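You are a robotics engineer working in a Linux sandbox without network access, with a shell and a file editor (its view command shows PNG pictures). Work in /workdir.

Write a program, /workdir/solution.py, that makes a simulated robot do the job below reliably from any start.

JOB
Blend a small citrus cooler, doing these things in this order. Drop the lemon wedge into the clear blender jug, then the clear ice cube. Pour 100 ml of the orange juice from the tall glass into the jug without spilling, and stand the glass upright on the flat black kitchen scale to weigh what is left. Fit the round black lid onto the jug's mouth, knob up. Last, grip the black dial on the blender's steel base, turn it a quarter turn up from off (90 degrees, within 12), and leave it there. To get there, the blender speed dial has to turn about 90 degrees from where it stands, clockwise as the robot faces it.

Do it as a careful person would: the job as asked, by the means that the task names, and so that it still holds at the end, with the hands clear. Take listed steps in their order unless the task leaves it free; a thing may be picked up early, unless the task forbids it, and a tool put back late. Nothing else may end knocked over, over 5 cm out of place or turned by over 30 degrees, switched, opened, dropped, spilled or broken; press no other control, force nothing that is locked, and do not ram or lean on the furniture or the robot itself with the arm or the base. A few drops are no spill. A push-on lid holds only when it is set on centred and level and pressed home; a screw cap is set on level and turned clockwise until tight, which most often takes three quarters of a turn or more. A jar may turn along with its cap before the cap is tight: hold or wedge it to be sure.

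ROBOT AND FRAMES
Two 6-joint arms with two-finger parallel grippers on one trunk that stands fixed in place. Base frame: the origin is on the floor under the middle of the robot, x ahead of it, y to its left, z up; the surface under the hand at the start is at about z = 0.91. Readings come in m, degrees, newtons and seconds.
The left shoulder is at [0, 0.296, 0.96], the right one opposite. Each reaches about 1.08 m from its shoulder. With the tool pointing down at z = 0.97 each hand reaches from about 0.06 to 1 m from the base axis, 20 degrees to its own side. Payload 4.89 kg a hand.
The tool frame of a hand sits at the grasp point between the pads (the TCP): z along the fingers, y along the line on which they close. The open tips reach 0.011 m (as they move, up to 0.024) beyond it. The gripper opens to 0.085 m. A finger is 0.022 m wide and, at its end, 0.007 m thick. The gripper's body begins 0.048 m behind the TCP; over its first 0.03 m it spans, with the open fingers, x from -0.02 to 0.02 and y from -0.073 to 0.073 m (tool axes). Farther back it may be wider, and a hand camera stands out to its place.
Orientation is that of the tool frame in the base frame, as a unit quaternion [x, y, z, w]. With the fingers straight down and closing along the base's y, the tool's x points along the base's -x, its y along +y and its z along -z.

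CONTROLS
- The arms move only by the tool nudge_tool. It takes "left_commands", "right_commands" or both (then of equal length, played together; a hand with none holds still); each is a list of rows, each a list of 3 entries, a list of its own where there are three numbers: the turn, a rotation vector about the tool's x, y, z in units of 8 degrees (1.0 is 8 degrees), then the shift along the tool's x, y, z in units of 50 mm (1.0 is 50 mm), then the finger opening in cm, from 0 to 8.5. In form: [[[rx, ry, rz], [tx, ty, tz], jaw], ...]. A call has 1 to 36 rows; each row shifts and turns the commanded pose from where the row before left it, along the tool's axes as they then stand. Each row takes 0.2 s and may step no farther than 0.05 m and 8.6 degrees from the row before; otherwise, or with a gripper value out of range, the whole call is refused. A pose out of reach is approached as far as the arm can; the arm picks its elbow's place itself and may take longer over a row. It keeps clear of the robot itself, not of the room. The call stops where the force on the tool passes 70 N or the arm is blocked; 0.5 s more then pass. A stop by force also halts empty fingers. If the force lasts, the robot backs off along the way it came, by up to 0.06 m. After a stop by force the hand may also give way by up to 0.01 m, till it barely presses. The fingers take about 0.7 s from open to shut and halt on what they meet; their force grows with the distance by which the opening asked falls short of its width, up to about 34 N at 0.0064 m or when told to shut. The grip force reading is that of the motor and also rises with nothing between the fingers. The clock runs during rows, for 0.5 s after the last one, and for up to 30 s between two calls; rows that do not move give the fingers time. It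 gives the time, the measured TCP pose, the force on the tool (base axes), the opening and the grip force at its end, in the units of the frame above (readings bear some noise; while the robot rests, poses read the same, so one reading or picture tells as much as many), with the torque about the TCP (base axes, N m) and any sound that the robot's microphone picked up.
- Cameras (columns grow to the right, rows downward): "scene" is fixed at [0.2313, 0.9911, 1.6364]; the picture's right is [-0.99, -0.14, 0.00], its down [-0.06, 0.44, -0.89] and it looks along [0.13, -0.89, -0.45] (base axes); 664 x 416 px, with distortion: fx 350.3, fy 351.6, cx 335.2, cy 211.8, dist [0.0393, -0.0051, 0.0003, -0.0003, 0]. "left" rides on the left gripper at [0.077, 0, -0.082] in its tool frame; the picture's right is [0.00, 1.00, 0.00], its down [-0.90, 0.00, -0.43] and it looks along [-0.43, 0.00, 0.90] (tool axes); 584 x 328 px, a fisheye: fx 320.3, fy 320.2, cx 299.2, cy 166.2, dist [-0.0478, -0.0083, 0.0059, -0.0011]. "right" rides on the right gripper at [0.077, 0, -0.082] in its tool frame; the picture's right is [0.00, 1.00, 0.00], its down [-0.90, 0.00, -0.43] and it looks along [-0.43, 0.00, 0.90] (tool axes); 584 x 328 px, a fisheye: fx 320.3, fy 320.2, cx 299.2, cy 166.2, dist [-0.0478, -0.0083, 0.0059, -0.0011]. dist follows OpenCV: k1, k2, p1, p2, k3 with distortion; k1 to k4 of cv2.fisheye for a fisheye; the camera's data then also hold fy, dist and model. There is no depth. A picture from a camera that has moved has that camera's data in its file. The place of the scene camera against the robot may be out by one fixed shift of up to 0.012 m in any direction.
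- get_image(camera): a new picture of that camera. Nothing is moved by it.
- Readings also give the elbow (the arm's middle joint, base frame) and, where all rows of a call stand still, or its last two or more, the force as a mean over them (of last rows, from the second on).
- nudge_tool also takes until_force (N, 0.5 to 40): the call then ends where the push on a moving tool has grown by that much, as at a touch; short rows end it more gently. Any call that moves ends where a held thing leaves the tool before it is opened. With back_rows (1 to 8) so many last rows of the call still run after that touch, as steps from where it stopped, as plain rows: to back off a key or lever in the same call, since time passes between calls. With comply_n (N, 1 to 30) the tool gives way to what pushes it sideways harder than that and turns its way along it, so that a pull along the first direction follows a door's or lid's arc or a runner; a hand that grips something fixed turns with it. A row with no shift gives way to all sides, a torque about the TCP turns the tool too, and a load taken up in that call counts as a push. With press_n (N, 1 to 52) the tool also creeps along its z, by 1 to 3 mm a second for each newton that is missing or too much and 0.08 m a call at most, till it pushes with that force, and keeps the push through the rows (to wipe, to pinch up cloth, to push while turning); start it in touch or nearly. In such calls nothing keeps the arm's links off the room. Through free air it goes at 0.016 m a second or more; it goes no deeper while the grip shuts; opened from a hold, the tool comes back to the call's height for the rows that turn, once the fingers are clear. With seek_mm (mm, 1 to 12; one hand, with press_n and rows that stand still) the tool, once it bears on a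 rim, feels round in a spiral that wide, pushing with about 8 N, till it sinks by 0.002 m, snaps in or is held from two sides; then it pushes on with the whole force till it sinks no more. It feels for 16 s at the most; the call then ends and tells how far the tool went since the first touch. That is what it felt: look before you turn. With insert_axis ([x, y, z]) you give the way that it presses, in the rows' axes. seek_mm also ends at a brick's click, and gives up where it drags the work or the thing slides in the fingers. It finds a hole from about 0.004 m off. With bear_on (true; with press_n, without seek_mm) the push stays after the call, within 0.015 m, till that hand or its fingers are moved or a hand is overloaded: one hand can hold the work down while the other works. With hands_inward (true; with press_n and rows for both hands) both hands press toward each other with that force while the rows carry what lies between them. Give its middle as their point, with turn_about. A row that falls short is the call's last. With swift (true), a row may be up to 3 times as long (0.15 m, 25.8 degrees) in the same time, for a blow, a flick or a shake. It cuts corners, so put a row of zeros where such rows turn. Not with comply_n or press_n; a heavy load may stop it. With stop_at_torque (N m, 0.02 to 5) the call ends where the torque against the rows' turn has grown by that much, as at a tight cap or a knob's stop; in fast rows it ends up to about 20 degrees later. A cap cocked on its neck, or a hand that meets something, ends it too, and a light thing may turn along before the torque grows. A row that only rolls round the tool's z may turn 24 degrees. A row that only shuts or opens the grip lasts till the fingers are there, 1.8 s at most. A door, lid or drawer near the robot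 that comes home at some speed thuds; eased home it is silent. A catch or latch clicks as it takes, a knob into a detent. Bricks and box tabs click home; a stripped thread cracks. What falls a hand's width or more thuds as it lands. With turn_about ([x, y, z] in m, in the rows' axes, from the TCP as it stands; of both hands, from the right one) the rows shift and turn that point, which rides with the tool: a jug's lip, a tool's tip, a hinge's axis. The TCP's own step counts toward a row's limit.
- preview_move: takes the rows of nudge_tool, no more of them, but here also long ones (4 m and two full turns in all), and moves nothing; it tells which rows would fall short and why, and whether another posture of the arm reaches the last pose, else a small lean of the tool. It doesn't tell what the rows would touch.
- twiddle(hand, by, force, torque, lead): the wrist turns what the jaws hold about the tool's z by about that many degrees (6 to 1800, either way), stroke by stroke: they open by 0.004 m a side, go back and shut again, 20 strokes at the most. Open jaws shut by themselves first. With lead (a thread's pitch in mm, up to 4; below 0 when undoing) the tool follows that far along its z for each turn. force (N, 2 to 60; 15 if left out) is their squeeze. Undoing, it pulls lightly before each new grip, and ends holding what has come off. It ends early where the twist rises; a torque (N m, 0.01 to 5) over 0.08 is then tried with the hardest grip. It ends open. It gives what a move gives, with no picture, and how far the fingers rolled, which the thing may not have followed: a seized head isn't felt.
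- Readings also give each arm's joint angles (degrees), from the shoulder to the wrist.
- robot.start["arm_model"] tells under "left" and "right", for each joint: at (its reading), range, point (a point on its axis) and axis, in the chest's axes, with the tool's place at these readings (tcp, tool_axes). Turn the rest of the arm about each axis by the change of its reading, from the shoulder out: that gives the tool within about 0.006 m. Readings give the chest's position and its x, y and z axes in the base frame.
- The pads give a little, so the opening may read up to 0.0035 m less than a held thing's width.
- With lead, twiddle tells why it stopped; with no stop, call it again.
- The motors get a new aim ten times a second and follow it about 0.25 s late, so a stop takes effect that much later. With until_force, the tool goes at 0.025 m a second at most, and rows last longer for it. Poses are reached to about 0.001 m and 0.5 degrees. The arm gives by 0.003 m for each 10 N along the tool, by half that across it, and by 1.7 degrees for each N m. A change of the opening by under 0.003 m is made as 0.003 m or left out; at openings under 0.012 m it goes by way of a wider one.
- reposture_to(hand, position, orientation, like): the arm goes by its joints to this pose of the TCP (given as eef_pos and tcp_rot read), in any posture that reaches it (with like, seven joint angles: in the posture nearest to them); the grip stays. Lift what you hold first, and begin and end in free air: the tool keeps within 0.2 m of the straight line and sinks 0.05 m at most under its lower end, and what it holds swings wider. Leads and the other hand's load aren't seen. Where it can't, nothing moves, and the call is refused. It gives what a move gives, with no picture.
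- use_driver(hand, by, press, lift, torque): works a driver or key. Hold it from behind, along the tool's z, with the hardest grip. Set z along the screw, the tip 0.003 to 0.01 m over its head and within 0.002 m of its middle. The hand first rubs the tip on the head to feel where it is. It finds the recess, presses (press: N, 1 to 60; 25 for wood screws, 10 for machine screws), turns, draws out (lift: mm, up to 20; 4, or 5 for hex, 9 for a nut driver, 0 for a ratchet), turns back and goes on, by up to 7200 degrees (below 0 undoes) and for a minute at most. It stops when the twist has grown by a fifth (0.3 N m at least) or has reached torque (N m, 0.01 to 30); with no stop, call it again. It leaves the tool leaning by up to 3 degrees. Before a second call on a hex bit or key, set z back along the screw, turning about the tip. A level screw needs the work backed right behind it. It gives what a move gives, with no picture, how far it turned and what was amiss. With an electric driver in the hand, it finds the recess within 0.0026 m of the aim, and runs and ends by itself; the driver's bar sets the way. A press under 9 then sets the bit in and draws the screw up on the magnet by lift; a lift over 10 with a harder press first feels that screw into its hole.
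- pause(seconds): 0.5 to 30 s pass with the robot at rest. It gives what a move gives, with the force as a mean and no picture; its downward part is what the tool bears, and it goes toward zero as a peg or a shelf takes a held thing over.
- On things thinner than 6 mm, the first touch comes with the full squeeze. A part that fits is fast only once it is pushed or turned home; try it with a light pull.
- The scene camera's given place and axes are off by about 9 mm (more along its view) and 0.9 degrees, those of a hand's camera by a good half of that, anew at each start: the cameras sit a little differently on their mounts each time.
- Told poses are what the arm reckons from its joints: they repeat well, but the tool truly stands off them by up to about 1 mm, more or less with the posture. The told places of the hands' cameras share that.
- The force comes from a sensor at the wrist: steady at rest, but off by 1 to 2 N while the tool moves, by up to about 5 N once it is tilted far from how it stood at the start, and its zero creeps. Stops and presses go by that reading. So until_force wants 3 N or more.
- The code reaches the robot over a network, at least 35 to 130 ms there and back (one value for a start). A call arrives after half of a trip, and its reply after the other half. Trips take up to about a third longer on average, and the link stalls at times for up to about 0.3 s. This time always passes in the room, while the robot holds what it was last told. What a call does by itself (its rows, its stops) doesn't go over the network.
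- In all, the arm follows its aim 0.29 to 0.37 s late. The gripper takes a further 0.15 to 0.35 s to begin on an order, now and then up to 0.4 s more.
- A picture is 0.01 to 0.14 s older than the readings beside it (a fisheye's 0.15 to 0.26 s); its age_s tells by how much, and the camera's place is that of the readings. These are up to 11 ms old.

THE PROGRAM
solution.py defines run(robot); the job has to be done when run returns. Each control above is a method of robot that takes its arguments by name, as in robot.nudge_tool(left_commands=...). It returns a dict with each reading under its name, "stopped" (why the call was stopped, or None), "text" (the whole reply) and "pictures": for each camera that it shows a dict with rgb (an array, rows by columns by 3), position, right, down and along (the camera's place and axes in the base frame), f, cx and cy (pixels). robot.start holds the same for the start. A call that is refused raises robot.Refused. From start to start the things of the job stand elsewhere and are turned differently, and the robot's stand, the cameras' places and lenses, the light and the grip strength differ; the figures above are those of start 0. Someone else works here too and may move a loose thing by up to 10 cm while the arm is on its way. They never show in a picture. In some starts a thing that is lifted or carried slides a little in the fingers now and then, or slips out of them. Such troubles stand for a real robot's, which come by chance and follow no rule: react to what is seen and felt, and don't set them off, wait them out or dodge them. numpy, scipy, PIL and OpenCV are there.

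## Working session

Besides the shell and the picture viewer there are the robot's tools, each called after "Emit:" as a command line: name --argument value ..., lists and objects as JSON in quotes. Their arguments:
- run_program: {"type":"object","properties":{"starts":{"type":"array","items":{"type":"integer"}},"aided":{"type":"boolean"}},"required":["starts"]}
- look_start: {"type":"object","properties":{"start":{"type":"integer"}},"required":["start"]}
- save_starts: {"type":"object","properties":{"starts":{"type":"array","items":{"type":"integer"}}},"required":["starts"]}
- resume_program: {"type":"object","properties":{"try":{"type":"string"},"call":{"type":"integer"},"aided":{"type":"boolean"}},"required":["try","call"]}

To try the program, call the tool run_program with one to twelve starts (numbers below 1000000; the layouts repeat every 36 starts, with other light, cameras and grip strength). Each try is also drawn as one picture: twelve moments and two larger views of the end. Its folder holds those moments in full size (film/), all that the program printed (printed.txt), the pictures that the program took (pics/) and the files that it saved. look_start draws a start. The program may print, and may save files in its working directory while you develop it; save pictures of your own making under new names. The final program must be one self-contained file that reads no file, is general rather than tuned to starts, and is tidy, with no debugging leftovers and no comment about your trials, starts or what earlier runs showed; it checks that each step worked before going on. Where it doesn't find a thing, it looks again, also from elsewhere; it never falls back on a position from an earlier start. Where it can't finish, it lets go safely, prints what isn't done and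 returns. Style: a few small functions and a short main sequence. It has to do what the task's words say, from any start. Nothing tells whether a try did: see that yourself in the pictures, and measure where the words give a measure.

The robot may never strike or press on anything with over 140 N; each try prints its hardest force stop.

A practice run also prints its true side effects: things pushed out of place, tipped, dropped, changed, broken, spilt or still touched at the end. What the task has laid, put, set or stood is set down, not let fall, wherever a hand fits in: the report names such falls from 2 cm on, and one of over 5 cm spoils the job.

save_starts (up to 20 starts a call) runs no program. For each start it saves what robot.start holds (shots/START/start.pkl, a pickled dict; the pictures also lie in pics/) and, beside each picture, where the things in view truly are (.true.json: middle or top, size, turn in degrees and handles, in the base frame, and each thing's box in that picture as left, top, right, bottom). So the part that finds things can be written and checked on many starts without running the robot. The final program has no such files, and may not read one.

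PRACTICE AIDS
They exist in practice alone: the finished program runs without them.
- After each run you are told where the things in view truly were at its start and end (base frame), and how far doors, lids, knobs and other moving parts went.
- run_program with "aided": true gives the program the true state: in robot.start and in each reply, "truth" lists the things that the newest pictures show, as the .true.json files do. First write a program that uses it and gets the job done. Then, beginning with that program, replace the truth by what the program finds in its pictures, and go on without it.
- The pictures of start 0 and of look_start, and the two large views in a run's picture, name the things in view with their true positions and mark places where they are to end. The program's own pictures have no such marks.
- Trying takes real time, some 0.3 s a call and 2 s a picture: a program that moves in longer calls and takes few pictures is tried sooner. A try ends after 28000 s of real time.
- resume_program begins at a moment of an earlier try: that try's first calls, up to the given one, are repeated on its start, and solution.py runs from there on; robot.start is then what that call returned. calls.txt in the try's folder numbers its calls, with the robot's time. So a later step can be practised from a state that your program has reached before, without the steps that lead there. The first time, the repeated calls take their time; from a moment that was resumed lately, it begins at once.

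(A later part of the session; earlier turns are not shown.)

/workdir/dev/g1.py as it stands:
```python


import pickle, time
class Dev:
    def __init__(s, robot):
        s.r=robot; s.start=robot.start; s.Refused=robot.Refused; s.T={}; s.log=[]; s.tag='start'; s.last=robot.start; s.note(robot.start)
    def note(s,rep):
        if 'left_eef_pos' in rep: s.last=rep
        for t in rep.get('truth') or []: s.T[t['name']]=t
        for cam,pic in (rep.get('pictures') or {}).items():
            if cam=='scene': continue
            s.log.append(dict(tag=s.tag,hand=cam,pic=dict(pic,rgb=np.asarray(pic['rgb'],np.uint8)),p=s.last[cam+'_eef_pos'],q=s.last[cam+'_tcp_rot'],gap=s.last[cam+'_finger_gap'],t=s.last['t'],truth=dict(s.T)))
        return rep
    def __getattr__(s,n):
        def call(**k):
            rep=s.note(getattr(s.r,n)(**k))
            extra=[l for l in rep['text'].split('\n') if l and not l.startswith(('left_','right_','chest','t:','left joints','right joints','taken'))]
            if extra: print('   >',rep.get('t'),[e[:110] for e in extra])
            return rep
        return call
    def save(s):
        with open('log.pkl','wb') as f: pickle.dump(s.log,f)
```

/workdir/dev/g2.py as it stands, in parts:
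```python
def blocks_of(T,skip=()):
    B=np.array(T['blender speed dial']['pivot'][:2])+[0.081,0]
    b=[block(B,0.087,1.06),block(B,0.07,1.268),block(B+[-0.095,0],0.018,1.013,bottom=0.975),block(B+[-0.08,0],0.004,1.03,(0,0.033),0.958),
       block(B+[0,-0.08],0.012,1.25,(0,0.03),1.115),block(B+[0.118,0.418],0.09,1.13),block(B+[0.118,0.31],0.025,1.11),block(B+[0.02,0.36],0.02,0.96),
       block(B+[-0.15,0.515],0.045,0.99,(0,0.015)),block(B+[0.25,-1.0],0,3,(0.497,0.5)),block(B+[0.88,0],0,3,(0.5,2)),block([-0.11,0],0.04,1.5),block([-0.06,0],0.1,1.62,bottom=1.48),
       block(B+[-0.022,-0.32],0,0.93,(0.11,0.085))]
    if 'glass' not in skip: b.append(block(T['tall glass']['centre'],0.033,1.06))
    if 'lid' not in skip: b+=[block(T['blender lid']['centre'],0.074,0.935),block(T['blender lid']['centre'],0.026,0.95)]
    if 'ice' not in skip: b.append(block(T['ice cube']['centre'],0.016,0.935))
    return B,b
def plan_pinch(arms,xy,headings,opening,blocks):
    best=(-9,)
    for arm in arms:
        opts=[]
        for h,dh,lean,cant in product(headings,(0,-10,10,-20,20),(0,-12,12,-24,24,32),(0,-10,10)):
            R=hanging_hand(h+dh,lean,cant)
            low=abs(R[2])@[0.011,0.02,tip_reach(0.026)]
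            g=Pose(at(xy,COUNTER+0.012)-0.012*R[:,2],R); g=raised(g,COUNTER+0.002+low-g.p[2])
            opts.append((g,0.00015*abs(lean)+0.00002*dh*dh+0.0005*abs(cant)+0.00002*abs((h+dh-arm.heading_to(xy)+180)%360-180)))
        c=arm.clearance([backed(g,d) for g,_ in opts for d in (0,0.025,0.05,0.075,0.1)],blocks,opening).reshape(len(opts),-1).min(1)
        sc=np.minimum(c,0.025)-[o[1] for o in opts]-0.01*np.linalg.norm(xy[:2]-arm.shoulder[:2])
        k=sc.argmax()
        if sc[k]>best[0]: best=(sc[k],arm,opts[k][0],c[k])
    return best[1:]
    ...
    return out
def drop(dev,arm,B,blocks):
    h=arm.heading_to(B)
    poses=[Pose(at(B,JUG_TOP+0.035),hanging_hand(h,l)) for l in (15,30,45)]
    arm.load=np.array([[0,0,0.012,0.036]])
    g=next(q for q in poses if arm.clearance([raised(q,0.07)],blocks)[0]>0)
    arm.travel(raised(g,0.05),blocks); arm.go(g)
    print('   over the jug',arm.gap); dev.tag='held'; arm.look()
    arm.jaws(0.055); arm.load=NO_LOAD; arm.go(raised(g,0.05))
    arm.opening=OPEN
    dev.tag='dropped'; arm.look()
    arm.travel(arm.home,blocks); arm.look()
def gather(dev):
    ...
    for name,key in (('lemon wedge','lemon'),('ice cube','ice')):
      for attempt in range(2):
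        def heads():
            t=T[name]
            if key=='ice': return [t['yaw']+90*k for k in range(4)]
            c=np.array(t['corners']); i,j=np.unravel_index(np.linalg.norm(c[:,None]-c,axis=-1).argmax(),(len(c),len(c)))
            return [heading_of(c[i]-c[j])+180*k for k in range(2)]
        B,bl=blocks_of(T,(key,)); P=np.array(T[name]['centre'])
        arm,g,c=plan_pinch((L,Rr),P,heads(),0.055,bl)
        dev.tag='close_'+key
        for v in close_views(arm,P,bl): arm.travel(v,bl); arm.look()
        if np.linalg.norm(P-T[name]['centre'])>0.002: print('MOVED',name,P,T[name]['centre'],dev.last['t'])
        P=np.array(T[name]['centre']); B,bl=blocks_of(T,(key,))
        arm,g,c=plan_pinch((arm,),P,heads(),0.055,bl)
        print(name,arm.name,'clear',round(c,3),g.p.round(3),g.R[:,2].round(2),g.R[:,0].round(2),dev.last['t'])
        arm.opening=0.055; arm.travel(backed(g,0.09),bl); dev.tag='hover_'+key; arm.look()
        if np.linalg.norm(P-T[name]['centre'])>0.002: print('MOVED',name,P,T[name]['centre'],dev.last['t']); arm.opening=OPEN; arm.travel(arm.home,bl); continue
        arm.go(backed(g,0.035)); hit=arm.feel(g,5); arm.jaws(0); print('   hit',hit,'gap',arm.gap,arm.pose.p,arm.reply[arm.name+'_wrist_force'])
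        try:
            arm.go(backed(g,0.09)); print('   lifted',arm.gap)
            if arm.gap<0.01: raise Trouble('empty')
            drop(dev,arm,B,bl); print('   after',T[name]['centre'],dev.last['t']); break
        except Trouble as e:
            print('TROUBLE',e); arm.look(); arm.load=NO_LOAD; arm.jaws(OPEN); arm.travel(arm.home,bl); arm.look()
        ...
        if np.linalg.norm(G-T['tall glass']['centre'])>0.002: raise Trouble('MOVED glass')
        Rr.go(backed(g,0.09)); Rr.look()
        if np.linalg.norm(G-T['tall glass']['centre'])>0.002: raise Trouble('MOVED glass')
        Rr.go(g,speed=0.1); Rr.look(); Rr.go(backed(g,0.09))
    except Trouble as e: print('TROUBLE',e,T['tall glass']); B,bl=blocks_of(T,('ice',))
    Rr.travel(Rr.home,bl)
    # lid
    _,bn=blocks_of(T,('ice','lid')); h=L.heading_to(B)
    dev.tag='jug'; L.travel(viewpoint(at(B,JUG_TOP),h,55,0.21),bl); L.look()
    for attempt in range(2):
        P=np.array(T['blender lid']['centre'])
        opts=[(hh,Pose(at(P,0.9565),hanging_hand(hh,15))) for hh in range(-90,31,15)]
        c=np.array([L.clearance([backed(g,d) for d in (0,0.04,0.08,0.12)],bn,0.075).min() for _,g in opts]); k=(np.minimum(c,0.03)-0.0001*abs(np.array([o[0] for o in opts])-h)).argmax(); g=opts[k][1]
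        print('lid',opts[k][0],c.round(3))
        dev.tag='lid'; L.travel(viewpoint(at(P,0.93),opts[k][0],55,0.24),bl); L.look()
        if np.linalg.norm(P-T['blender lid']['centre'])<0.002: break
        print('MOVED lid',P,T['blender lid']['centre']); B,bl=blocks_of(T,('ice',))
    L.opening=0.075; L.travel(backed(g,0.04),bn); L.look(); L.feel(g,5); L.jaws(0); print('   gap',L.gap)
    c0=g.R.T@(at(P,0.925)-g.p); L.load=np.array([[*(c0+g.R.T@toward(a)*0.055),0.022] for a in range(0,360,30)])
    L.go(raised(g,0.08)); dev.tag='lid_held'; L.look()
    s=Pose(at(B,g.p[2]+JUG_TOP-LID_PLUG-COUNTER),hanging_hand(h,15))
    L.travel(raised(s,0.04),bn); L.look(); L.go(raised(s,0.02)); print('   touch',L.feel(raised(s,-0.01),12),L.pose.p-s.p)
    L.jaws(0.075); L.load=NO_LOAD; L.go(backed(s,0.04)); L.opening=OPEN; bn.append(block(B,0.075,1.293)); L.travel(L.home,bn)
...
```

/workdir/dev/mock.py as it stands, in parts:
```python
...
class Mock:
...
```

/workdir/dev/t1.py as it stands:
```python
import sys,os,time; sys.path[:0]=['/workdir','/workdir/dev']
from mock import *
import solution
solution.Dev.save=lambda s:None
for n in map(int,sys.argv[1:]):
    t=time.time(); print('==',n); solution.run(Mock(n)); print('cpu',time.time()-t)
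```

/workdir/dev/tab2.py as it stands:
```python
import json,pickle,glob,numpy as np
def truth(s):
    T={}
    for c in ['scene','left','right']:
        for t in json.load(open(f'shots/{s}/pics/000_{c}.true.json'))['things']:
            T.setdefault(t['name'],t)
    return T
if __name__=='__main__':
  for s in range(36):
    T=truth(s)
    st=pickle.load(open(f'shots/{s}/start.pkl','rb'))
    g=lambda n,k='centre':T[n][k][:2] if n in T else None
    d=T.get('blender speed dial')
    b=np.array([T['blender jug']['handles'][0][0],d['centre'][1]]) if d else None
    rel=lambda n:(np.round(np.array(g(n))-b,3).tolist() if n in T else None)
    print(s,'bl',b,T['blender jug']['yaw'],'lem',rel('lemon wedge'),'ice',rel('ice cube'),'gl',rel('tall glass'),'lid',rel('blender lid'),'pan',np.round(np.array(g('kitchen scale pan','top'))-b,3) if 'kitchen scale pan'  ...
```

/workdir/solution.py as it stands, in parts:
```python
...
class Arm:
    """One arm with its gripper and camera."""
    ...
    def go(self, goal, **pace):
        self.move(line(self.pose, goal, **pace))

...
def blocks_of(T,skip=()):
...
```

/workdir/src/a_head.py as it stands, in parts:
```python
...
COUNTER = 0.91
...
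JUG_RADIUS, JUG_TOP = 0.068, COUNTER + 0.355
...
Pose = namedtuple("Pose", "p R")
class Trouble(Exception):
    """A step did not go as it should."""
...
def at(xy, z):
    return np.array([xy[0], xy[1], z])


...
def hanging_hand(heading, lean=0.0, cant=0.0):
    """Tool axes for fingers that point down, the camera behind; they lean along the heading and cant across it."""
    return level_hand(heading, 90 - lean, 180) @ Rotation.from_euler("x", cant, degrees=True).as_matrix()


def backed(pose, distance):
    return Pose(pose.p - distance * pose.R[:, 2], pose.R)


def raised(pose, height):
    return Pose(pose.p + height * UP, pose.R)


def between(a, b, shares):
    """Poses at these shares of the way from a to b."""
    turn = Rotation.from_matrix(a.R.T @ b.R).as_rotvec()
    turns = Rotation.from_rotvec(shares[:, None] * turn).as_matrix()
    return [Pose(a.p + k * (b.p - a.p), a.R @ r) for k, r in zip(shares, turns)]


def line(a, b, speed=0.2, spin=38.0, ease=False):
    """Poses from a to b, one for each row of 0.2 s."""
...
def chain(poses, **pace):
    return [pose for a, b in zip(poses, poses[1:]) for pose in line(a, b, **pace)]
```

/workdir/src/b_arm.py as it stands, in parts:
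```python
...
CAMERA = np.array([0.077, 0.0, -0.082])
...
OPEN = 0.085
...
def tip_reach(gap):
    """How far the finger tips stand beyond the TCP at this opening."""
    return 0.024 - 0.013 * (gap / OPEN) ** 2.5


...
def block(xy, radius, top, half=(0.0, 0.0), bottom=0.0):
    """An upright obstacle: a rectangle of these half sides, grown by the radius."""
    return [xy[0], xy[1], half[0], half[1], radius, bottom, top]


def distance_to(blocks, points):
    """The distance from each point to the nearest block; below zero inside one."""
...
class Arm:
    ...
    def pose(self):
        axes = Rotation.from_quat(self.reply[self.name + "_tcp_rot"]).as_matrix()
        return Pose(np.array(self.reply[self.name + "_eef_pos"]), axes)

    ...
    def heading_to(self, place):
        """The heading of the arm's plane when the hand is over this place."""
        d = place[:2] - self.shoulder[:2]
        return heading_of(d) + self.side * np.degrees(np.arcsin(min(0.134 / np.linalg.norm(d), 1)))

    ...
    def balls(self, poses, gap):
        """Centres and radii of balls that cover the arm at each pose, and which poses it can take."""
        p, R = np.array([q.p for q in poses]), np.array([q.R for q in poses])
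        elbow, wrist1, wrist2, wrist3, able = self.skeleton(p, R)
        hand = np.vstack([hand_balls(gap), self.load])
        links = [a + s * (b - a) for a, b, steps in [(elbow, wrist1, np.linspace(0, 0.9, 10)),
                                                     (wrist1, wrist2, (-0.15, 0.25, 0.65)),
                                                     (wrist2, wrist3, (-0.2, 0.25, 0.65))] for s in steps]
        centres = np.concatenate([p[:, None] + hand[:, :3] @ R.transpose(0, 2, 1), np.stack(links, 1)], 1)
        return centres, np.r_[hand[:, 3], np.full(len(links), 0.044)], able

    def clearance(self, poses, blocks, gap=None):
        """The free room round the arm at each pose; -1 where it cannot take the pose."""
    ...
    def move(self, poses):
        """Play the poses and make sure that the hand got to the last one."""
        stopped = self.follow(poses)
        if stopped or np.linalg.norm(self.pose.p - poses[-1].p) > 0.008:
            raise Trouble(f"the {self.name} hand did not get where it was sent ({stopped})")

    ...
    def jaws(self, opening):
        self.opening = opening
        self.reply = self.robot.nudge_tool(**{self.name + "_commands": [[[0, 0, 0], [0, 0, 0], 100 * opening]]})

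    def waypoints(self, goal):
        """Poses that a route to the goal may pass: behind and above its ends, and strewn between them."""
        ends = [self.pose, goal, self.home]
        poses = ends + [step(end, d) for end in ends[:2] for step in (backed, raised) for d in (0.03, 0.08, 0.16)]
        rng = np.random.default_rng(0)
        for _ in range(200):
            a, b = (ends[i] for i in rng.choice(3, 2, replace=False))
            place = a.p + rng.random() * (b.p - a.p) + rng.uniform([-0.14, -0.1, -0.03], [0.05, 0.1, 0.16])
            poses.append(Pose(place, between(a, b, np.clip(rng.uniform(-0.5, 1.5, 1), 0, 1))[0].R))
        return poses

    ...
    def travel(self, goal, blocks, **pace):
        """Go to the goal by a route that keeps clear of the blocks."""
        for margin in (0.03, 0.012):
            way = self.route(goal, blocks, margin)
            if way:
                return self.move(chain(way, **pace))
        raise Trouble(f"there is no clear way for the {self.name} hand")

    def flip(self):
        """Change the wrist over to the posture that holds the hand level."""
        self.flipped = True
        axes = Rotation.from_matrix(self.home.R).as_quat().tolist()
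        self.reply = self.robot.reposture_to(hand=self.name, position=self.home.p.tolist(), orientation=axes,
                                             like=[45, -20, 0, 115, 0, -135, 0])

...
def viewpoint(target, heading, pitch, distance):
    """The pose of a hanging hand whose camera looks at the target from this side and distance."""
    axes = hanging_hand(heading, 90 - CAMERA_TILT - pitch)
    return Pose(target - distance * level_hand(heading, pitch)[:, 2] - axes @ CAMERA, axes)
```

```bash
cd /workdir && for n in 3 13 24 27; do awk "/^== $n\$/{f=1;next} /^==/{f=0} f" dev/mock.txt | grep -v search | cut -c1-160; echo; done
```

```text
   view (-15, 58, 0.2) 0.65
   view (30, 58, 0.2) 0.8
lemon wedge right clear 0.037 [ 0.501 -0.027  0.937] [ 0.2   0.07 -0.98] [-0.93 -0.32 -0.21] 20.799999999999972
   hit False gap 0.03 [ 0.50064023 -0.02681007  0.93710456] [0.0, 0.0, 0.0]
   lifted 0.03
   over the jug 0.03
   after [0.503, -0.026, 0.918] 35.199999999999996
   view (-15, 58, 0.2) 0.65
   view (-60, 58, 0.2) 0.76
ice cube left clear 0.041 [0.502 0.073 0.937] [ 0.19 -0.09 -0.98] [-0.88  0.43 -0.21] 40.00000000000005
   hit False gap 0.03 [0.50175756 0.07309371 0.93710456] [0.0, 0.0, 0.0]
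   lifted 0.03
   over the jug 0.03
   after [0.504, 0.072, 0.922] 55.60000000000018
glass 0 [-1.     0.026  0.033  0.03   0.028  0.024  0.015 -0.015 -0.044]
TROUBLE there is no clear way for the left hand
cpu 4.410954475402832

   view (30, 58, 0.32) 4.16
   view (30, 58, 0.32) 4.76
lemon wedge right clear 0.012 [ 0.606 -0.015  0.938] [-0.17  0.04 -0.98] [-0.22 -0.98 -0.  ] 19.199999999999978
TROUBLE there is no clear way for the right hand
cpu 3.812408447265625

   view (-15, 58, 0.2) 0.65
   view (-60, 58, 0.2) 0.76
lemon wedge right clear -0.007 [ 0.385 -0.251  0.935] [-0.  0. -1.] [-0.13 -0.99  0.  ] 20.599999999999973
   hit False gap 0.03 [ 0.385      -0.251       0.93532729] [0.0, 0.0, 0.0]
   lifted 0.03
   over the jug 0.03
   after [0.385, -0.251, 0.918] 38.40000000000001
   view (-15, 58, 0.2) 0.65
   view (-60, 58, 0.2) 0.76
ice cube left clear 0.023 [0.35  0.258 0.935] [ 0. -0. -1.] [-0.83  0.56 -0.  ] 42.60000000000006
   hit False gap 0.03 [0.35       0.258      0.93532729] [0.0, 0.0, 0.0]
   lifted 0.03
   over the jug 0.03
   after [0.35, 0.258, 0.922] 58.000000000000185
glass 0 [-1.     0.026  0.033  0.03   0.028  0.024 -1.    -0.013 -1.   ]
lid -30 [0.075 0.092 0.087 0.085 0.088 0.095 0.088 0.08  0.075]
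   gap 0.0515
   touch False [ 0.    0.   -0.01]
   lid {'name': 'blender lid', 'centre': [0.47, 0.244, 0.929], 'size': [0.148, 0.144, 0.039], 'yaw': 95.0, 'tilt': 0, 'foot_top_z': [0.91, 0.949], 'handles': [[
end 95.20000000000033
cpu 3.9228148460388184

   view (-15, 58, 0.2) 0.65
   view (-60, 58, 0.2) 0.76
lemon wedge right clear 0.027 [0.401 0.006 0.938] [ 0.4   0.07 -0.91] [-0.9  -0.15 -0.41] 20.799999999999972
   hit False gap 0.03 [0.40118905 0.00617696 0.93778464] [0.0, 0.0, 0.0]
   lifted 0.03
   over the jug 0.03
   after [0.406, 0.007, 0.918] 37.0
   view (-30, 58, 0.25) 0.81
   view (15, 58, 0.32) 1.11
ice cube right clear -0.0 [0.486 0.001 0.935] [ 0.  0. -1.] [-0.97 -0.26 -0.  ] 41.60000000000005
   hit False gap 0.03 [0.486      0.001      0.93532729] [0.0, 0.0, 0.0]
   lifted 0.03
   over the jug 0.03
   after [0.486, 0.001, 0.922] 56.800000000000175
glass 0 [-1.    -1.     0.05   0.048  0.048  0.042  0.037  0.027  0.001]
lid -15 [0.076 0.08  0.094 0.115 0.123 0.131 0.134 0.134 0.128]
   gap 0.0515
   touch False [ 0.    0.   -0.01]
   lid {'name': 'blender lid', 'centre': [0.458, 0.32, 0.929], 'size': [0.148, 0.144, 0.039], 'yaw': -21.0, 'tilt': 0, 'foot_top_z': [0.91, 0.949], 'handles': [
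end 94.20000000000033
cpu 4.118911027908325
```

```bash
cd /workdir && python3 - <<'EOF'
s=open('dev/g2.py').read()
a=s.index("def plan_pinch"); b=s.index("def drop(")
s=s[:a]+'''def plan_pinch(arms,xy,headings,blocks):
    best=(-9,)
    for arm,opening in product(arms,(0.056,0.044)):
        opts=[]
        for h,dh,lean,cant in product(headings,(0,-12,12,-24,24),(0,-12,12,-24,24,36),(0,-10,10,-20,20)):
            R=hanging_hand(h+dh,lean,cant)
            low=max(abs(R[2])@[0.011,g/2+0.007,tip_reach(g)] for g in (0.025,opening))
            g=Pose(at(xy,COUNTER+0.012)-0.012*R[:,2],R); g=raised(g,COUNTER+0.002+low-g.p[2])
            opts.append((g,0.00012*abs(lean)+0.000015*dh*dh+0.00003*cant**2+0.00002*abs((h+dh-arm.heading_to(xy)+180)%360-180)+0.25*(0.056-opening)))
        c=arm.clearance([backed(g,d) for g,_ in opts for d in (0,0.03,0.06,0.09)],blocks,opening).reshape(len(opts),-1).min(1)
        sc=np.minimum(c,0.022)+np.minimum(c-0.008,0)*2-[o[1] for o in opts]-0.01*np.linalg.norm(xy[:2]-arm.shoulder[:2])
        k=sc.argmax()
        if sc[k]>best[0]: best=(sc[k],arm,opts[k][0],c[k],opening)
    return best[1:]
def close_views(arm,P,blocks,n=2,h0=-20,d0=0.2):
    opts=[(h,pt,d) for h in range(-105,91,15) for pt in (32,45,58,72,85) for d in (d0,d0+0.05,d0+0.12)]
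    poses=[viewpoint(P,*o) for o in opts]
    c=arm.clearance(poses,blocks,OPEN)
    eyes=np.array([q.p+q.R@CAMERA for q in poses]); sight=distance_to(blocks,P+(eyes-P)[:,None]*np.linspace(0.12,1,12)[:,None]).min(1)
    cost=np.array([abs(h-h0)/300+abs(pt-55)/100+d*3 for h,pt,d in opts])+9*(c<0.015)+100*np.maximum(0.018-sight,0)
    out=[]
    for k in range(n):
        i=cost.argmin(); out.append(poses[i]); print('   view',opts[i],round(cost[i],2)); cost=cost+np.array([0.6*(abs(o[0]-opts[i][0])<40) for o in opts]); cost[i]=99
    return out
'''+s[b:]
s=s.replace("arm,g,c=plan_pinch((L,Rr),P,heads(),0.055,bl)","arm,g,c,op=plan_pinch((L,Rr),P,heads(),bl)").replace("arm,g,c=plan_pinch((arm,),P,heads(),0.055,bl)","arm,g,c,op=plan_pinch((arm,),P,heads(),bl)")
s=s.replace("arm.opening=0.055; arm.travel(backed(g,0.09),bl)","arm.opening=op; arm.travel(backed(g,0.09),bl)").replace("'clear',round(c,3),","'clear',round(c,3),op,")
s=s.replace("L.travel(viewpoint(at(B,JUG_TOP),h,55,0.21),bl)","L.travel(close_views(L,at(B,JUG_TOP+0.01),bl,1,h,0.21)[0],bl)")
s=s.replace("L.travel(viewpoint(at(P,0.93),opts[k][0],55,0.24),bl)","L.travel(close_views(L,at(P,0.95),bl,1,opts[k][0],0.22)[0],bl)")
open('dev/g2.py','w').write(s)
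s=open('src/b_arm.py').read()
s=s.replace('''        for margin in (0.03, 0.012):
''','''        if abs(self.opening - self.gap) > 0.005 and self.opening > 0:
            self.jaws(self.opening)
        for margin in (0.03, 0.012):
''')
open('src/b_arm.py','w').write(s)
EOF
cat src/a_head.py src/b_arm.py src/c_view.py dev/g1.py dev/g2.py > solution.py; time python3 dev/t1.py 13 3 24 27 16 1 2>&1 | grep -v search | cut -c1-160
```

```text
== 13
   view (30, 58, 0.32) 2.38
   view (0, 45, 0.32) 3.31
lemon wedge right clear 0.013 0.056 [ 0.606 -0.016  0.938] [-0.17  0.04 -0.98] [-0.25 -0.97 -0.  ] 19.999999999999975
TROUBLE there is no clear way for the right hand
cpu 3.6319098472595215
== 3
   view (-15, 58, 0.2) 0.65
   view (30, 58, 0.2) 0.8
lemon wedge right clear 0.037 0.056 [ 0.501 -0.027  0.937] [ 0.2   0.07 -0.98] [-0.93 -0.32 -0.21] 20.799999999999972
   hit False gap 0.03 [ 0.50064023 -0.02681007  0.93716602] [0.0, 0.0, 0.0]
   lifted 0.03
   over the jug 0.03
   after [0.503, -0.026, 0.918] 36.80000000000001
   view (-15, 58, 0.2) 0.65
   view (-60, 58, 0.2) 0.76
ice cube left clear 0.023 0.056 [0.504 0.072 0.935] [ 0. -0. -1.] [-0.9   0.44 -0.  ] 41.600000000000065
   hit False gap 0.03 [0.504      0.072      0.93539012] [0.0, 0.0, 0.0]
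   lifted 0.03
   over the jug 0.03
   after [0.504, 0.072, 0.922] 58.6000000000002
glass 0 [-1.     0.026  0.033  0.03   0.028  0.024  0.015 -0.015 -0.044]
   view (-30, 45, 0.21) 0.75
lid -30 [0.098 0.102 0.116 0.126 0.133 0.139 0.126 0.116 0.108]
   view (-30, 58, 0.22) 0.69
   gap 0.0515
   touch False [ 0.    0.   -0.01]
   lid {'name': 'blender lid', 'centre': [0.509, 0.247, 0.929], 'size': [0.148, 0.144, 0.039], 'yaw': -138.0, 'tilt': 0, 'foot_top_z': [0.91, 0.949], 'handles':
end 98.00000000000034
cpu 5.546749114990234
== 24
   view (-15, 58, 0.2) 0.65
   view (-60, 58, 0.2) 0.76
lemon wedge right clear 0.006 0.056 [ 0.38  -0.252  0.944] [ 0.39  0.07 -0.92] [-0.32 -0.92 -0.21] 20.599999999999973
   hit False gap 0.03 [ 0.38035114 -0.25185407  0.94384619] [0.0, 0.0, 0.0]
   lifted 0.03
   over the jug 0.03
   after [0.385, -0.251, 0.918] 39.800000000000026
   view (-15, 58, 0.2) 0.65
   view (-60, 58, 0.2) 0.76
ice cube left clear 0.024 0.056 [0.35  0.258 0.935] [ 0. -0. -1.] [-0.85  0.53 -0.  ] 44.00000000000007
   hit False gap 0.03 [0.35       0.258      0.93539012] [0.0, 0.0, 0.0]
   lifted 0.03
   over the jug 0.03
   after [0.35, 0.258, 0.922] 61.000000000000206
glass 0 [-1.     0.026  0.033  0.03   0.028  0.024 -1.    -0.013 -1.   ]
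   view (-30, 58, 0.21) 0.67
lid -30 [0.075 0.092 0.087 0.085 0.088 0.095 0.088 0.08  0.075]
   view (-30, 58, 0.22) 0.69
   gap 0.0515
   touch False [ 0.    0.   -0.01]
   lid {'name': 'blender lid', 'centre': [0.47, 0.244, 0.929], 'size': [0.148, 0.144, 0.039], 'yaw': 95.0, 'tilt': 0, 'foot_top_z': [0.91, 0.949], 'handles': [[
end 99.80000000000034
cpu 5.5399909019470215
== 27
   view (-15, 58, 0.2) 0.65
   view (-60, 58, 0.2) 0.76
lemon wedge right clear 0.024 0.056 [0.399 0.005 0.937] [ 0.55  0.2  -0.81] [-0.76 -0.27 -0.59] 20.799999999999972
   hit False gap 0.03 [0.39935974 0.0046214  0.93738864] [0.0, 0.0, 0.0]
   lifted 0.03
   over the jug 0.03
   after [0.406, 0.007, 0.918] 39.000000000000014
   view (-30, 58, 0.25) 0.81
   view (15, 58, 0.32) 1.11
ice cube left clear 0.008 0.044 [0.479 0.004 0.94 ] [ 0.55 -0.24 -0.8 ] [-0.8   0.1  -0.59] 44.00000000000007
   hit False gap 0.03 [0.47935946 0.00391478 0.9398406 ] [0.0, 0.0, 0.0]
   lifted 0.03
   over the jug 0.03
   after [0.486, 0.001, 0.922] 61.40000000000021
glass 0 [-1.    -1.     0.05   0.048  0.048  0.042  0.037  0.027  0.001]
   view (-15, 45, 0.21) 0.75
lid -15 [0.076 0.08  0.094 0.115 0.123 0.131 0.134 0.134 0.128]
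   view (-15, 58, 0.22) 0.69
   gap 0.0515
   touch False [ 0.    0.   -0.01]
   lid {'name': 'blender lid', 'centre': [0.458, 0.32, 0.929], 'size': [0.148, 0.144, 0.039], 'yaw': -21.0, 'tilt': 0, 'foot_top_z': [0.91, 0.949], 'handles': [
end 100.40000000000035
cpu 5.5771403312683105
== 16
   view (-15, 58, 0.2) 0.65
   view (-60, 58, 0.2) 0.76
lemon wedge right clear 0.013 0.044 [ 0.421 -0.213  0.937] [-0.09 -0.19 -0.98] [-0.42 -0.89  0.21] 20.199999999999974
   hit False gap 0.03 [ 0.42105894 -0.21274093  0.93716602] [0.0, 0.0, 0.0]
   lifted 0.03
   over the jug 0.03
   after [0.42, -0.215, 0.918] 39.60000000000002
   view (-15, 58, 0.2) 0.65
   view (-60, 58, 0.2) 0.76
ice cube left clear 0.028 0.056 [0.428 0.082 0.935] [ 0. -0. -1.] [-0.93  0.37 -0.  ] 44.200000000000074
   hit False gap 0.03 [0.428      0.082      0.93539012] [0.0, 0.0, 0.0]
   lifted 0.03
   over the jug 0.03
   after [0.428, 0.082, 0.922] 61.20000000000021
glass 0 [-1.     0.026  0.033  0.03   0.028  0.024  0.011 -0.026 -0.044]
   view (-15, 45, 0.21) 0.75
lid -15 [0.128 0.137 0.148 0.155 0.144 0.134 0.124 0.111 0.101]
   view (-15, 58, 0.22) 0.69
   gap 0.0515
   touch False [ 0.    0.   -0.01]
   lid {'name': 'blender lid', 'centre': [0.427, 0.258, 0.929], 'size': [0.148, 0.144, 0.039], 'yaw': 179.0, 'tilt': 0, 'foot_top_z': [0.91, 0.949], 'handles': 
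end 100.00000000000036
cpu 5.5862510204315186
== 1
   view (-30, 58, 0.2) 0.66
   view (-75, 58, 0.2) 0.81
lemon wedge right clear 0.015 0.044 [ 0.398 -0.108  0.938] [ 0.37 -0.17 -0.91] [-0.83  0.39 -0.41] 21.19999999999997
   hit False gap 0.03 [ 0.39757845 -0.107933    0.93784204] [0.0, 0.0, 0.0]
   lifted 0.03
   over the jug 0.03
   after [0.402, -0.11, 0.918] 38.20000000000001
   view (-15, 58, 0.2) 0.65
   view (-60, 58, 0.2) 0.76
ice cube left clear 0.029 0.056 [0.435 0.264 0.935] [ 0. -0. -1.] [-0.05  1.   -0.  ] 42.400000000000055
   hit False gap 0.03 [0.435      0.264      0.93539012] [0.0, 0.0, 0.0]
   lifted 0.03
   over the jug 0.03
   after [0.435, 0.264, 0.922] 60.60000000000021
glass 0 [-1.    -1.     0.069  0.063 -1.    -1.    -1.    -1.    -1.   ]
   view (-30, 45, 0.21) 0.75
lid -30 [0.002 0.009 0.027 0.035 0.031 0.032 0.038 0.046 0.057]
   view (-30, 58, 0.22) 0.69
   gap 0.0515
   touch False [ 0.    0.   -0.01]
   lid {'name': 'blender lid', 'centre': [0.426, 0.376, 0.929], 'size': [0.148, 0.144, 0.039], 'yaw': 79.0, 'tilt': 0, 'foot_top_z': [0.91, 0.949], 'handles': [
end 99.60000000000035
cpu 4.949045181274414
real	0m31.333s
user	0m29.519s
sys	0m1.640s
```

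```bash
cd /workdir && cat > dev/t2.py <<'EOF'
import sys,os,time; sys.path[:0]=['/workdir','/workdir/dev']
from mock import *
from solution import *
np.set_printoptions(precision=3,suppress=True,linewidth=200)
m=Mock(13); L,Rr=Arm(m,'left'),Arm(m,'right'); L.other,Rr.other=Rr,L
L.go(L.home)
B,bl=blocks_of(m.T); P=np.array(m.T['lemon wedge']['centre'])
for z in (1.03,1.1,1.18,1.3):
  print('z',z)
  for y in (-0.02,-0.04,-0.06,-0.08,-0.1,-0.13):
    row=[]
    for x in (0.4,0.45,0.5,0.55,0.6,0.65):
        best=(-9,)
        for h,lean in product((0,20,40,60,78),(-12,0,12)):
            c=Rr.clearance([Pose(np.array([x,y,z]),hanging_hand(h,lean))],bl,0.056).min()
            best=max(best,(round(c,3),h,lean))
        row.append('%6.3f/%3d/%3d'%best+'(%6.3f)'%Rr.clearance([Pose(np.array([x,y,z]),hanging_hand(78,0,-10))],bl,0.056)[0])
    print(y,*row)
EOF
python3 dev/t2.py
```

```text
z 1.03
-0.02  0.041/  0/ 12(-0.001) -0.009/  0/ 12(-0.028) -0.002/ 78/  0(-0.016) -0.003/ 60/ 12(-0.016)  0.005/ 20/-12(-0.002)  0.018/ 20/-12( 0.007)
-0.04  0.045/  0/ 12(-0.003) -0.000/  0/  0(-0.032) -0.009/ 40/  0(-0.016) -0.000/ 20/ 12(-0.014)  0.016/ 20/-12( 0.009)  0.015/ 60/-12( 0.003)
-0.06  0.045/  0/ 12(-0.001)  0.004/ 20/  0(-0.028) -0.017/  0/-12(-0.021) -0.002/ 20/ 12(-0.014)  0.012/ 78/  0( 0.004)  0.016/ 78/-12(-0.001)
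-0.08  0.049/ 20/ 12( 0.007)  0.012/ 40/  0(-0.011) -0.014/ 78/  0(-0.014)  0.011/  0/  0(-0.014)  0.017/ 60/-12(-0.005)  0.013/ 78/-12(-0.010)
-0.1  0.043/  0/ 12( 0.021)  0.020/ 60/  0( 0.009)  0.001/ 78/  0(-0.001)  0.005/  0/ 12(-0.004)  0.012/ 78/-12(-0.012)  0.005/ 78/-12(-0.018)
-0.13  0.040/ 78/-12( 0.006)  0.030/ 78/-12(-0.002)  0.020/ 78/-12(-0.009)  0.012/ 78/-12(-0.014)  0.004/ 78/-12(-0.019) -0.003/ 78/-12(-0.023)
z 1.1
-0.02  0.053/  0/-12( 0.031)  0.021/  0/ 12( 0.014)  0.019/ 60/ 12(-0.014) -0.001/ 78/ 12(-0.016)  0.007/ 20/-12(-0.007)  0.029/ 60/-12( 0.007)
-0.04  0.053/  0/  0( 0.027)  0.022/  0/ 12( 0.014)  0.019/ 78/ 12( 0.003)  0.016/ 60/ 12( 0.003)  0.013/  0/  0( 0.010)  0.023/ 78/-12( 0.003)
-0.06  0.052/  0/ 12( 0.027)  0.023/ 20/ 12( 0.014)  0.020/ 78/  0( 0.016)  0.015/ 40/ 12( 0.010)  0.014/ 78/  0( 0.003)  0.019/ 78/-12(-0.002)
-0.08  0.049/  0/ 12( 0.029)  0.027/ 40/-12( 0.014)  0.020/ 78/  0( 0.010)  0.013/ 40/-12( 0.002)  0.020/ 78/-12(-0.005)  0.012/ 78/-12(-0.011)
-0.1  0.048/  0/ 12( 0.023)  0.034/ 60/-12( 0.014)  0.022/ 78/-12( 0.005)  0.020/ 78/-12(-0.003)  0.012/ 78/-12(-0.010)  0.005/ 78/-12(-0.017)
-0.13  0.042/ 78/-12( 0.007)  0.030/ 78/-12(-0.003)  0.020/ 78/-12(-0.010)  0.012/ 78/-12(-0.016)  0.005/ 78/-12(-0.020) -0.001/ 78/-12(-0.024)
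z 1.18
-0.02  0.080/  0/ 12( 0.053)  0.060/ 20/ 12( 0.026)  0.031/ 40/ 12( 0.006)  0.003/ 78/ 12(-0.007)  0.010/ 20/-12(-0.007)  0.023/ 78/-12( 0.013)
-0.04  0.073/ 78/-12( 0.046)  0.059/  0/ 12( 0.035)  0.037/ 20/ 12( 0.021)  0.016/ 60/ 12( 0.012)  0.017/  0/  0( 0.008)  0.028/ 60/-12( 0.002)
-0.06  0.066/ 78/-12( 0.039)  0.051/  0/ 12( 0.028)  0.033/ 20/ 12( 0.018)  0.021/ 78/  0( 0.011)  0.012/ 78/  0( 0.005)  0.017/ 78/-12(-0.005)
-0.08  0.060/ 78/-12( 0.029)  0.049/ 78/-12( 0.019)  0.038/ 78/-12( 0.010)  0.026/ 78/-12( 0.002)  0.021/ 78/-12(-0.004)  0.012/ 78/-12(-0.007)
-0.1  0.052/ 78/-12( 0.023)  0.040/ 78/-12( 0.014)  0.030/ 78/-12( 0.005)  0.020/ 78/-12(-0.004)  0.012/ 78/-12(-0.012)  0.006/ 78/-12(-0.017)
-0.13  0.042/ 78/-12( 0.007)  0.030/ 78/-12(-0.003)  0.020/ 78/-12(-0.010)  0.012/ 78/-12(-0.015)  0.005/ 78/-12(-0.019) -0.004/ 78/-12(-0.026)
z 1.3
-0.02  0.080/  0/ 12( 0.052)  0.066/  0/ 12( 0.041)  0.046/ 20/ 12( 0.031)  0.033/ 78/  0(-1.000)  0.032/  0/ 12(-1.000)  0.025/  0/ 12(-1.000)
-0.04  0.073/ 78/-12( 0.045)  0.060/ 78/-12( 0.035)  0.050/ 78/-12( 0.025)  0.029/ 20/ 12( 0.015)  0.027/  0/ 12(-1.000)  0.017/  0/ 12(-1.000)
-0.06  0.066/ 78/-12( 0.037)  0.054/ 78/-12( 0.026)  0.043/ 78/-12( 0.017)  0.033/ 78/-12( 0.009)  0.019/  0/ 12(-1.000)  0.013/  0/ 12(-1.000)
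-0.08  0.059/ 78/-12( 0.030)  0.047/ 78/-12( 0.020)  0.036/ 78/-12( 0.011)  0.027/ 78/-12( 0.001)  0.012/  0/ 12(-1.000)  0.003/  0/ 12(-1.000)
-0.1  0.052/ 78/-12( 0.020)  0.041/ 78/-12( 0.010)  0.030/ 78/-12( 0.002)  0.020/ 78/-12(-0.005)  0.005/  0/ 12(-1.000) -0.002/  0/ 12(-1.000)
-0.13  0.040/ 78/-12( 0.007)  0.028/ 78/-12(-0.000)  0.018/ 78/-12(-0.009)  0.010/ 78/-12(-0.017)  0.001/ 78/-12(-0.024) -0.015/  0/ 12(-1.000)
```

```bash
cd /workdir && python3 - <<'EOF'
s=open('src/b_arm.py').read()
a=s.index("    def waypoints(self, goal):"); b=s.index("    def flip(self):")
s=s[:a]+'''    def waypoints(self, goal, count):
        """Poses that a route to the goal may pass: behind and above its ends, and strewn between them."""
        ends = [self.pose, goal, self.home]
        poses = ends + [step(end, d) for end in ends[:2] for step in (backed, raised) for d in (0.03, 0.08, 0.16)]
        rng = np.random.default_rng(0)
        for _ in range(count):
            a, b = (ends[i] for i in rng.choice(3, 2, replace=False, p=[0.4, 0.4, 0.2]))
            along, turned = np.clip(rng.uniform(-0.3, 1.3) + [0, rng.normal(0, 0.5)], 0, 1)
            aside = rng.uniform([-0.14, -0.1, -0.03], [0.05, 0.1, 0.16]) * rng.uniform(0.3, 1)
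            tilt = Rotation.from_rotvec(rng.normal(0, 0.1, 3) * (not self.flipped)).as_matrix()
            poses.append(Pose(a.p + along * (b.p - a.p) + aside, between(a, b, np.array([turned]))[0].R @ tilt))
        return poses

    def route(self, goal, blocks, margin, count):
        """The shortest way over the waypoints that keeps the margin from the blocks, or None."""
        gap, nodes = max(self.gap, self.opening), self.waypoints(goal, count)
        ends = list(zip(nodes[:2], self.clearance(nodes[:2], blocks, gap)))

        def clear(poses):
            points = np.array([pose.p for pose in poses])
            near = [max(room, -0.03) + 0.15 * np.linalg.norm(points - end.p, axis=1) for end, room in ends]
            return self.clearance(poses, blocks, gap) > np.minimum(np.minimum(*near) - 0.003, margin)

        nodes = nodes[:2] + [node for node, free in zip(nodes[2:], clear(nodes[2:])) if free][:400]
        p, R = np.array([q.p for q in nodes]), np.array([q.R.ravel() for q in nodes])
        length, passed = cdist(p, p) + 0.1 * cdist(R, R), set()
        cost = 0.02 + length + length**2 * count / 200
        for _ in range(400):
            before, way = dijkstra(cost, indices=1, return_predecessors=True)[1], [0]
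            while way[-1] != 1 and before[0] >= 0:
                way.append(before[way[-1]])
            for i, j in set(zip(way, way[1:])) - passed:
                passed.add((i, j))
                if not clear(line(nodes[i], nodes[j], speed=0.07, spin=20)).all():
                    cost[i, j] = cost[j, i] = np.inf
            if np.isfinite(cost[way[:-1], way[1:]]).all():
                return [nodes[i] for i in way] if len(way) > 1 else None
        return None

    def travel(self, goal, blocks, speed=0.2, **pace):
        """Go to the goal by a route that keeps clear of the blocks; slowly if it is narrow."""
        if abs(self.opening - self.gap) > 0.005 and self.opening > 0:
            self.jaws(self.opening)
        for margin, count in ((0.03, 0), (0.025, 200), (0.015, 600), (0.008, 1500)):
            way = self.route(goal, blocks, margin, count)
            if way:
                return self.move(chain(way, speed=min(speed, 8 * margin), **pace))
        raise Trouble(f"there is no clear way for the {self.name} hand")

'''+s[b:]
s=s.replace("np.r_[hand[:, 3], np.full(len(links), 0.044)]","np.r_[hand[:, 3], np.full(len(links), 0.042)]")
open('src/b_arm.py','w').write(s)
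s=open('dev/g2.py').read()
s=s.replace("block(B+[0.25,-1.0],0,3,(0.497,0.5))","block(B+[0.25,-1.003],0,3,(0.497,0.5))")
open('dev/g2.py','w').write(s)
EOF
cat src/a_head.py src/b_arm.py src/c_view.py dev/g1.py dev/g2.py > solution.py; time python3 dev/t1.py 13 9 19 2>&1 | grep -v search | cut -c1-160
```

```text
== 13
   view (45, 58, 0.32) 1.21
   view (0, 45, 0.32) 2.71
Traceback (most recent call last):
  File "/workdir/dev/t1.py", line 6, in <module>
    t=time.time(); print('==',n); solution.run(Mock(n)); print('cpu',time.time()-t)
                                  ~~~~~~~~~~~~^^^^^^^^^
  File "/workdir/solution.py", line 488, in run
    try: gather(dev)
         ~~~~~~^^^^^
  File "/workdir/solution.py", line 434, in gather
    for v in close_views(arm,P,bl): arm.travel(v,bl); arm.look()
                                    ~~~~~~~~~~^^^^^^
  File "/workdir/solution.py", line 282, in travel
    way = self.route(goal, blocks, margin, count)
  File "/workdir/solution.py", line 253, in route
    gap, nodes = max(self.gap, self.opening), self.waypoints(goal, count)
                                              ~~~~~~~~~~~~~~^^^^^^^^^^^^^
  File "/workdir/solution.py", line 245, in waypoints
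    along, turned = np.clip(rng.uniform(-0.3, 1.3) + [0, rng.normal(0, 0.5)], 0, 1)
                            ~~~~~~~~~~~~~~~~~~~~~~~^~~~~~~~~~~~~~~~~~~~~~~~~
TypeError: unsupported operand type(s) for +: 'float' and 'list'
real	0m1.357s
user	0m1.340s
sys	0m0.148s
```

```bash
cd /workdir && sed -i 's/rng.uniform(-0.3, 1.3) + \[0, rng.normal(0, 0.5)\]/rng.uniform(-0.3, 1.3) + rng.normal(0, [0, 0.5])/' src/b_arm.py && cat src/a_head.py src/b_arm.py src/c_view.py dev/g1.py dev/g2.py > solution.py; time python3 dev/t1.py 13 9 19 2>&1 | grep -v search | cut -c1-160
```

```text
== 13
   view (45, 58, 0.32) 1.21
   view (0, 45, 0.32) 2.71
lemon wedge right clear 0.014 0.056 [ 0.606 -0.016  0.938] [-0.17  0.04 -0.98] [-0.25 -0.97 -0.  ] 20.99999999999997
   hit False gap 0.03 [ 0.60601782 -0.01552012  0.93842091] [0.0, 0.0, 0.0]
   lifted 0.03
   over the jug 0.03
   after [0.604, -0.015, 0.918] 43.200000000000074
   view (-15, 58, 0.2) 0.65
   view (-60, 58, 0.2) 0.76
ice cube left clear 0.048 0.056 [0.551 0.315 0.935] [ 0.  0. -1.] [-0.86 -0.52 -0.  ] 47.60000000000012
   hit False gap 0.03 [0.551      0.315      0.93539012] [0.0, 0.0, 0.0]
   lifted 0.03
   over the jug 0.03
   after [0.551, 0.315, 0.922] 66.80000000000028
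glass 0 [-1.    -1.     0.033  0.03   0.028  0.024  0.009 -0.026 -0.042]
   view (-15, 58, 0.21) 0.67
lid -15 [0.091 0.1   0.119 0.142 0.147 0.147 0.151 0.146 0.138]
   view (-15, 58, 0.22) 0.69
   gap 0.0515
   touch False [ 0.    0.   -0.01]
   lid {'name': 'blender lid', 'centre': [0.373, 0.356, 0.929], 'size': [0.148, 0.144, 0.039], 'yaw': -7.0, 'tilt': 0, 'foot_top_z': [0.91, 0.949], 'handles': [
end 106.40000000000043
cpu 8.088119745254517
== 9
   view (15, 45, 0.2) 0.82
   view (60, 58, 0.2) 0.9
lemon wedge right clear 0.027 0.056 [ 0.617 -0.141  0.938] [ 0.33  0.23 -0.91] [-0.75 -0.52 -0.41] 20.99999999999997
   hit False gap 0.03 [ 0.61698203 -0.14077101  0.93784204] [0.0, 0.0, 0.0]
   lifted 0.03
   over the jug 0.03
   after [0.621, -0.138, 0.918] 38.80000000000001
   view (-15, 58, 0.2) 0.65
   view (-60, 58, 0.2) 0.76
ice cube left clear 0.034 0.056 [0.424 0.207 0.935] [ 0. -0. -1.] [-0.93  0.37 -0.  ] 43.20000000000006
   hit False gap 0.03 [0.424      0.207      0.93539012] [0.0, 0.0, 0.0]
   lifted 0.03
   over the jug 0.03
   after [0.424, 0.207, 0.922] 62.400000000000226
glass 10 [-1.    -1.     0.018  0.024  0.031  0.039  0.048  0.056  0.049]
   view (-30, 45, 0.21) 0.75
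lid -30 [0.007 0.007 0.017 0.036 0.053 0.048 0.049 0.054 0.063]
   view (-30, 58, 0.22) 0.69
   gap 0.0515
   touch False [ 0.    0.   -0.01]
   lid {'name': 'blender lid', 'centre': [0.471, 0.357, 0.929], 'size': [0.148, 0.144, 0.039], 'yaw': -55.0, 'tilt': 0, 'foot_top_z': [0.91, 0.949], 'handles': 
end 103.6000000000004
cpu 4.3888771533966064
== 19
   view (-15, 58, 0.2) 0.65
   view (30, 58, 0.2) 0.8
lemon wedge right clear 0.028 0.056 [0.436 0.034 0.935] [ 0.  0. -1.] [-0.91 -0.42 -0.  ] 20.399999999999974
   hit False gap 0.03 [0.436      0.034      0.93539012] [0.0, 0.0, 0.0]
   lifted 0.03
   over the jug 0.03
   after [0.436, 0.034, 0.918] 38.000000000000014
   view (-75, 58, 0.2) 0.81
   view (-30, 45, 0.25) 0.88
ice cube left clear 0.017 0.056 [0.625 0.188 0.938] [-0.04 -0.4  -0.91] [ 0.1   0.91 -0.41] 43.200000000000074
   hit False gap 0.03 [0.62451019 0.1878541  0.93784204] [0.0, 0.0, 0.0]
   lifted 0.03
   over the jug 0.03
   after [0.624, 0.183, 0.922] 63.00000000000025
glass 0 [-1.     0.016  0.025  0.029  0.022  0.011  0.    -0.036 -0.042]
   view (-15, 45, 0.21) 0.75
lid -15 [0.073 0.072 0.083 0.089 0.096 0.106 0.114 0.124 0.12 ]
   view (-15, 58, 0.22) 0.69
   gap 0.0515
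   touch False [ 0.    0.   -0.01]
   lid {'name': 'blender lid', 'centre': [0.485, 0.327, 0.929], 'size': [0.148, 0.144, 0.039], 'yaw': 7.0, 'tilt': 0, 'foot_top_z': [0.91, 0.949], 'handles': [[
end 103.40000000000042
cpu 4.238215446472168
real	0m17.113s
user	0m16.036s
sys	0m0.964s
```

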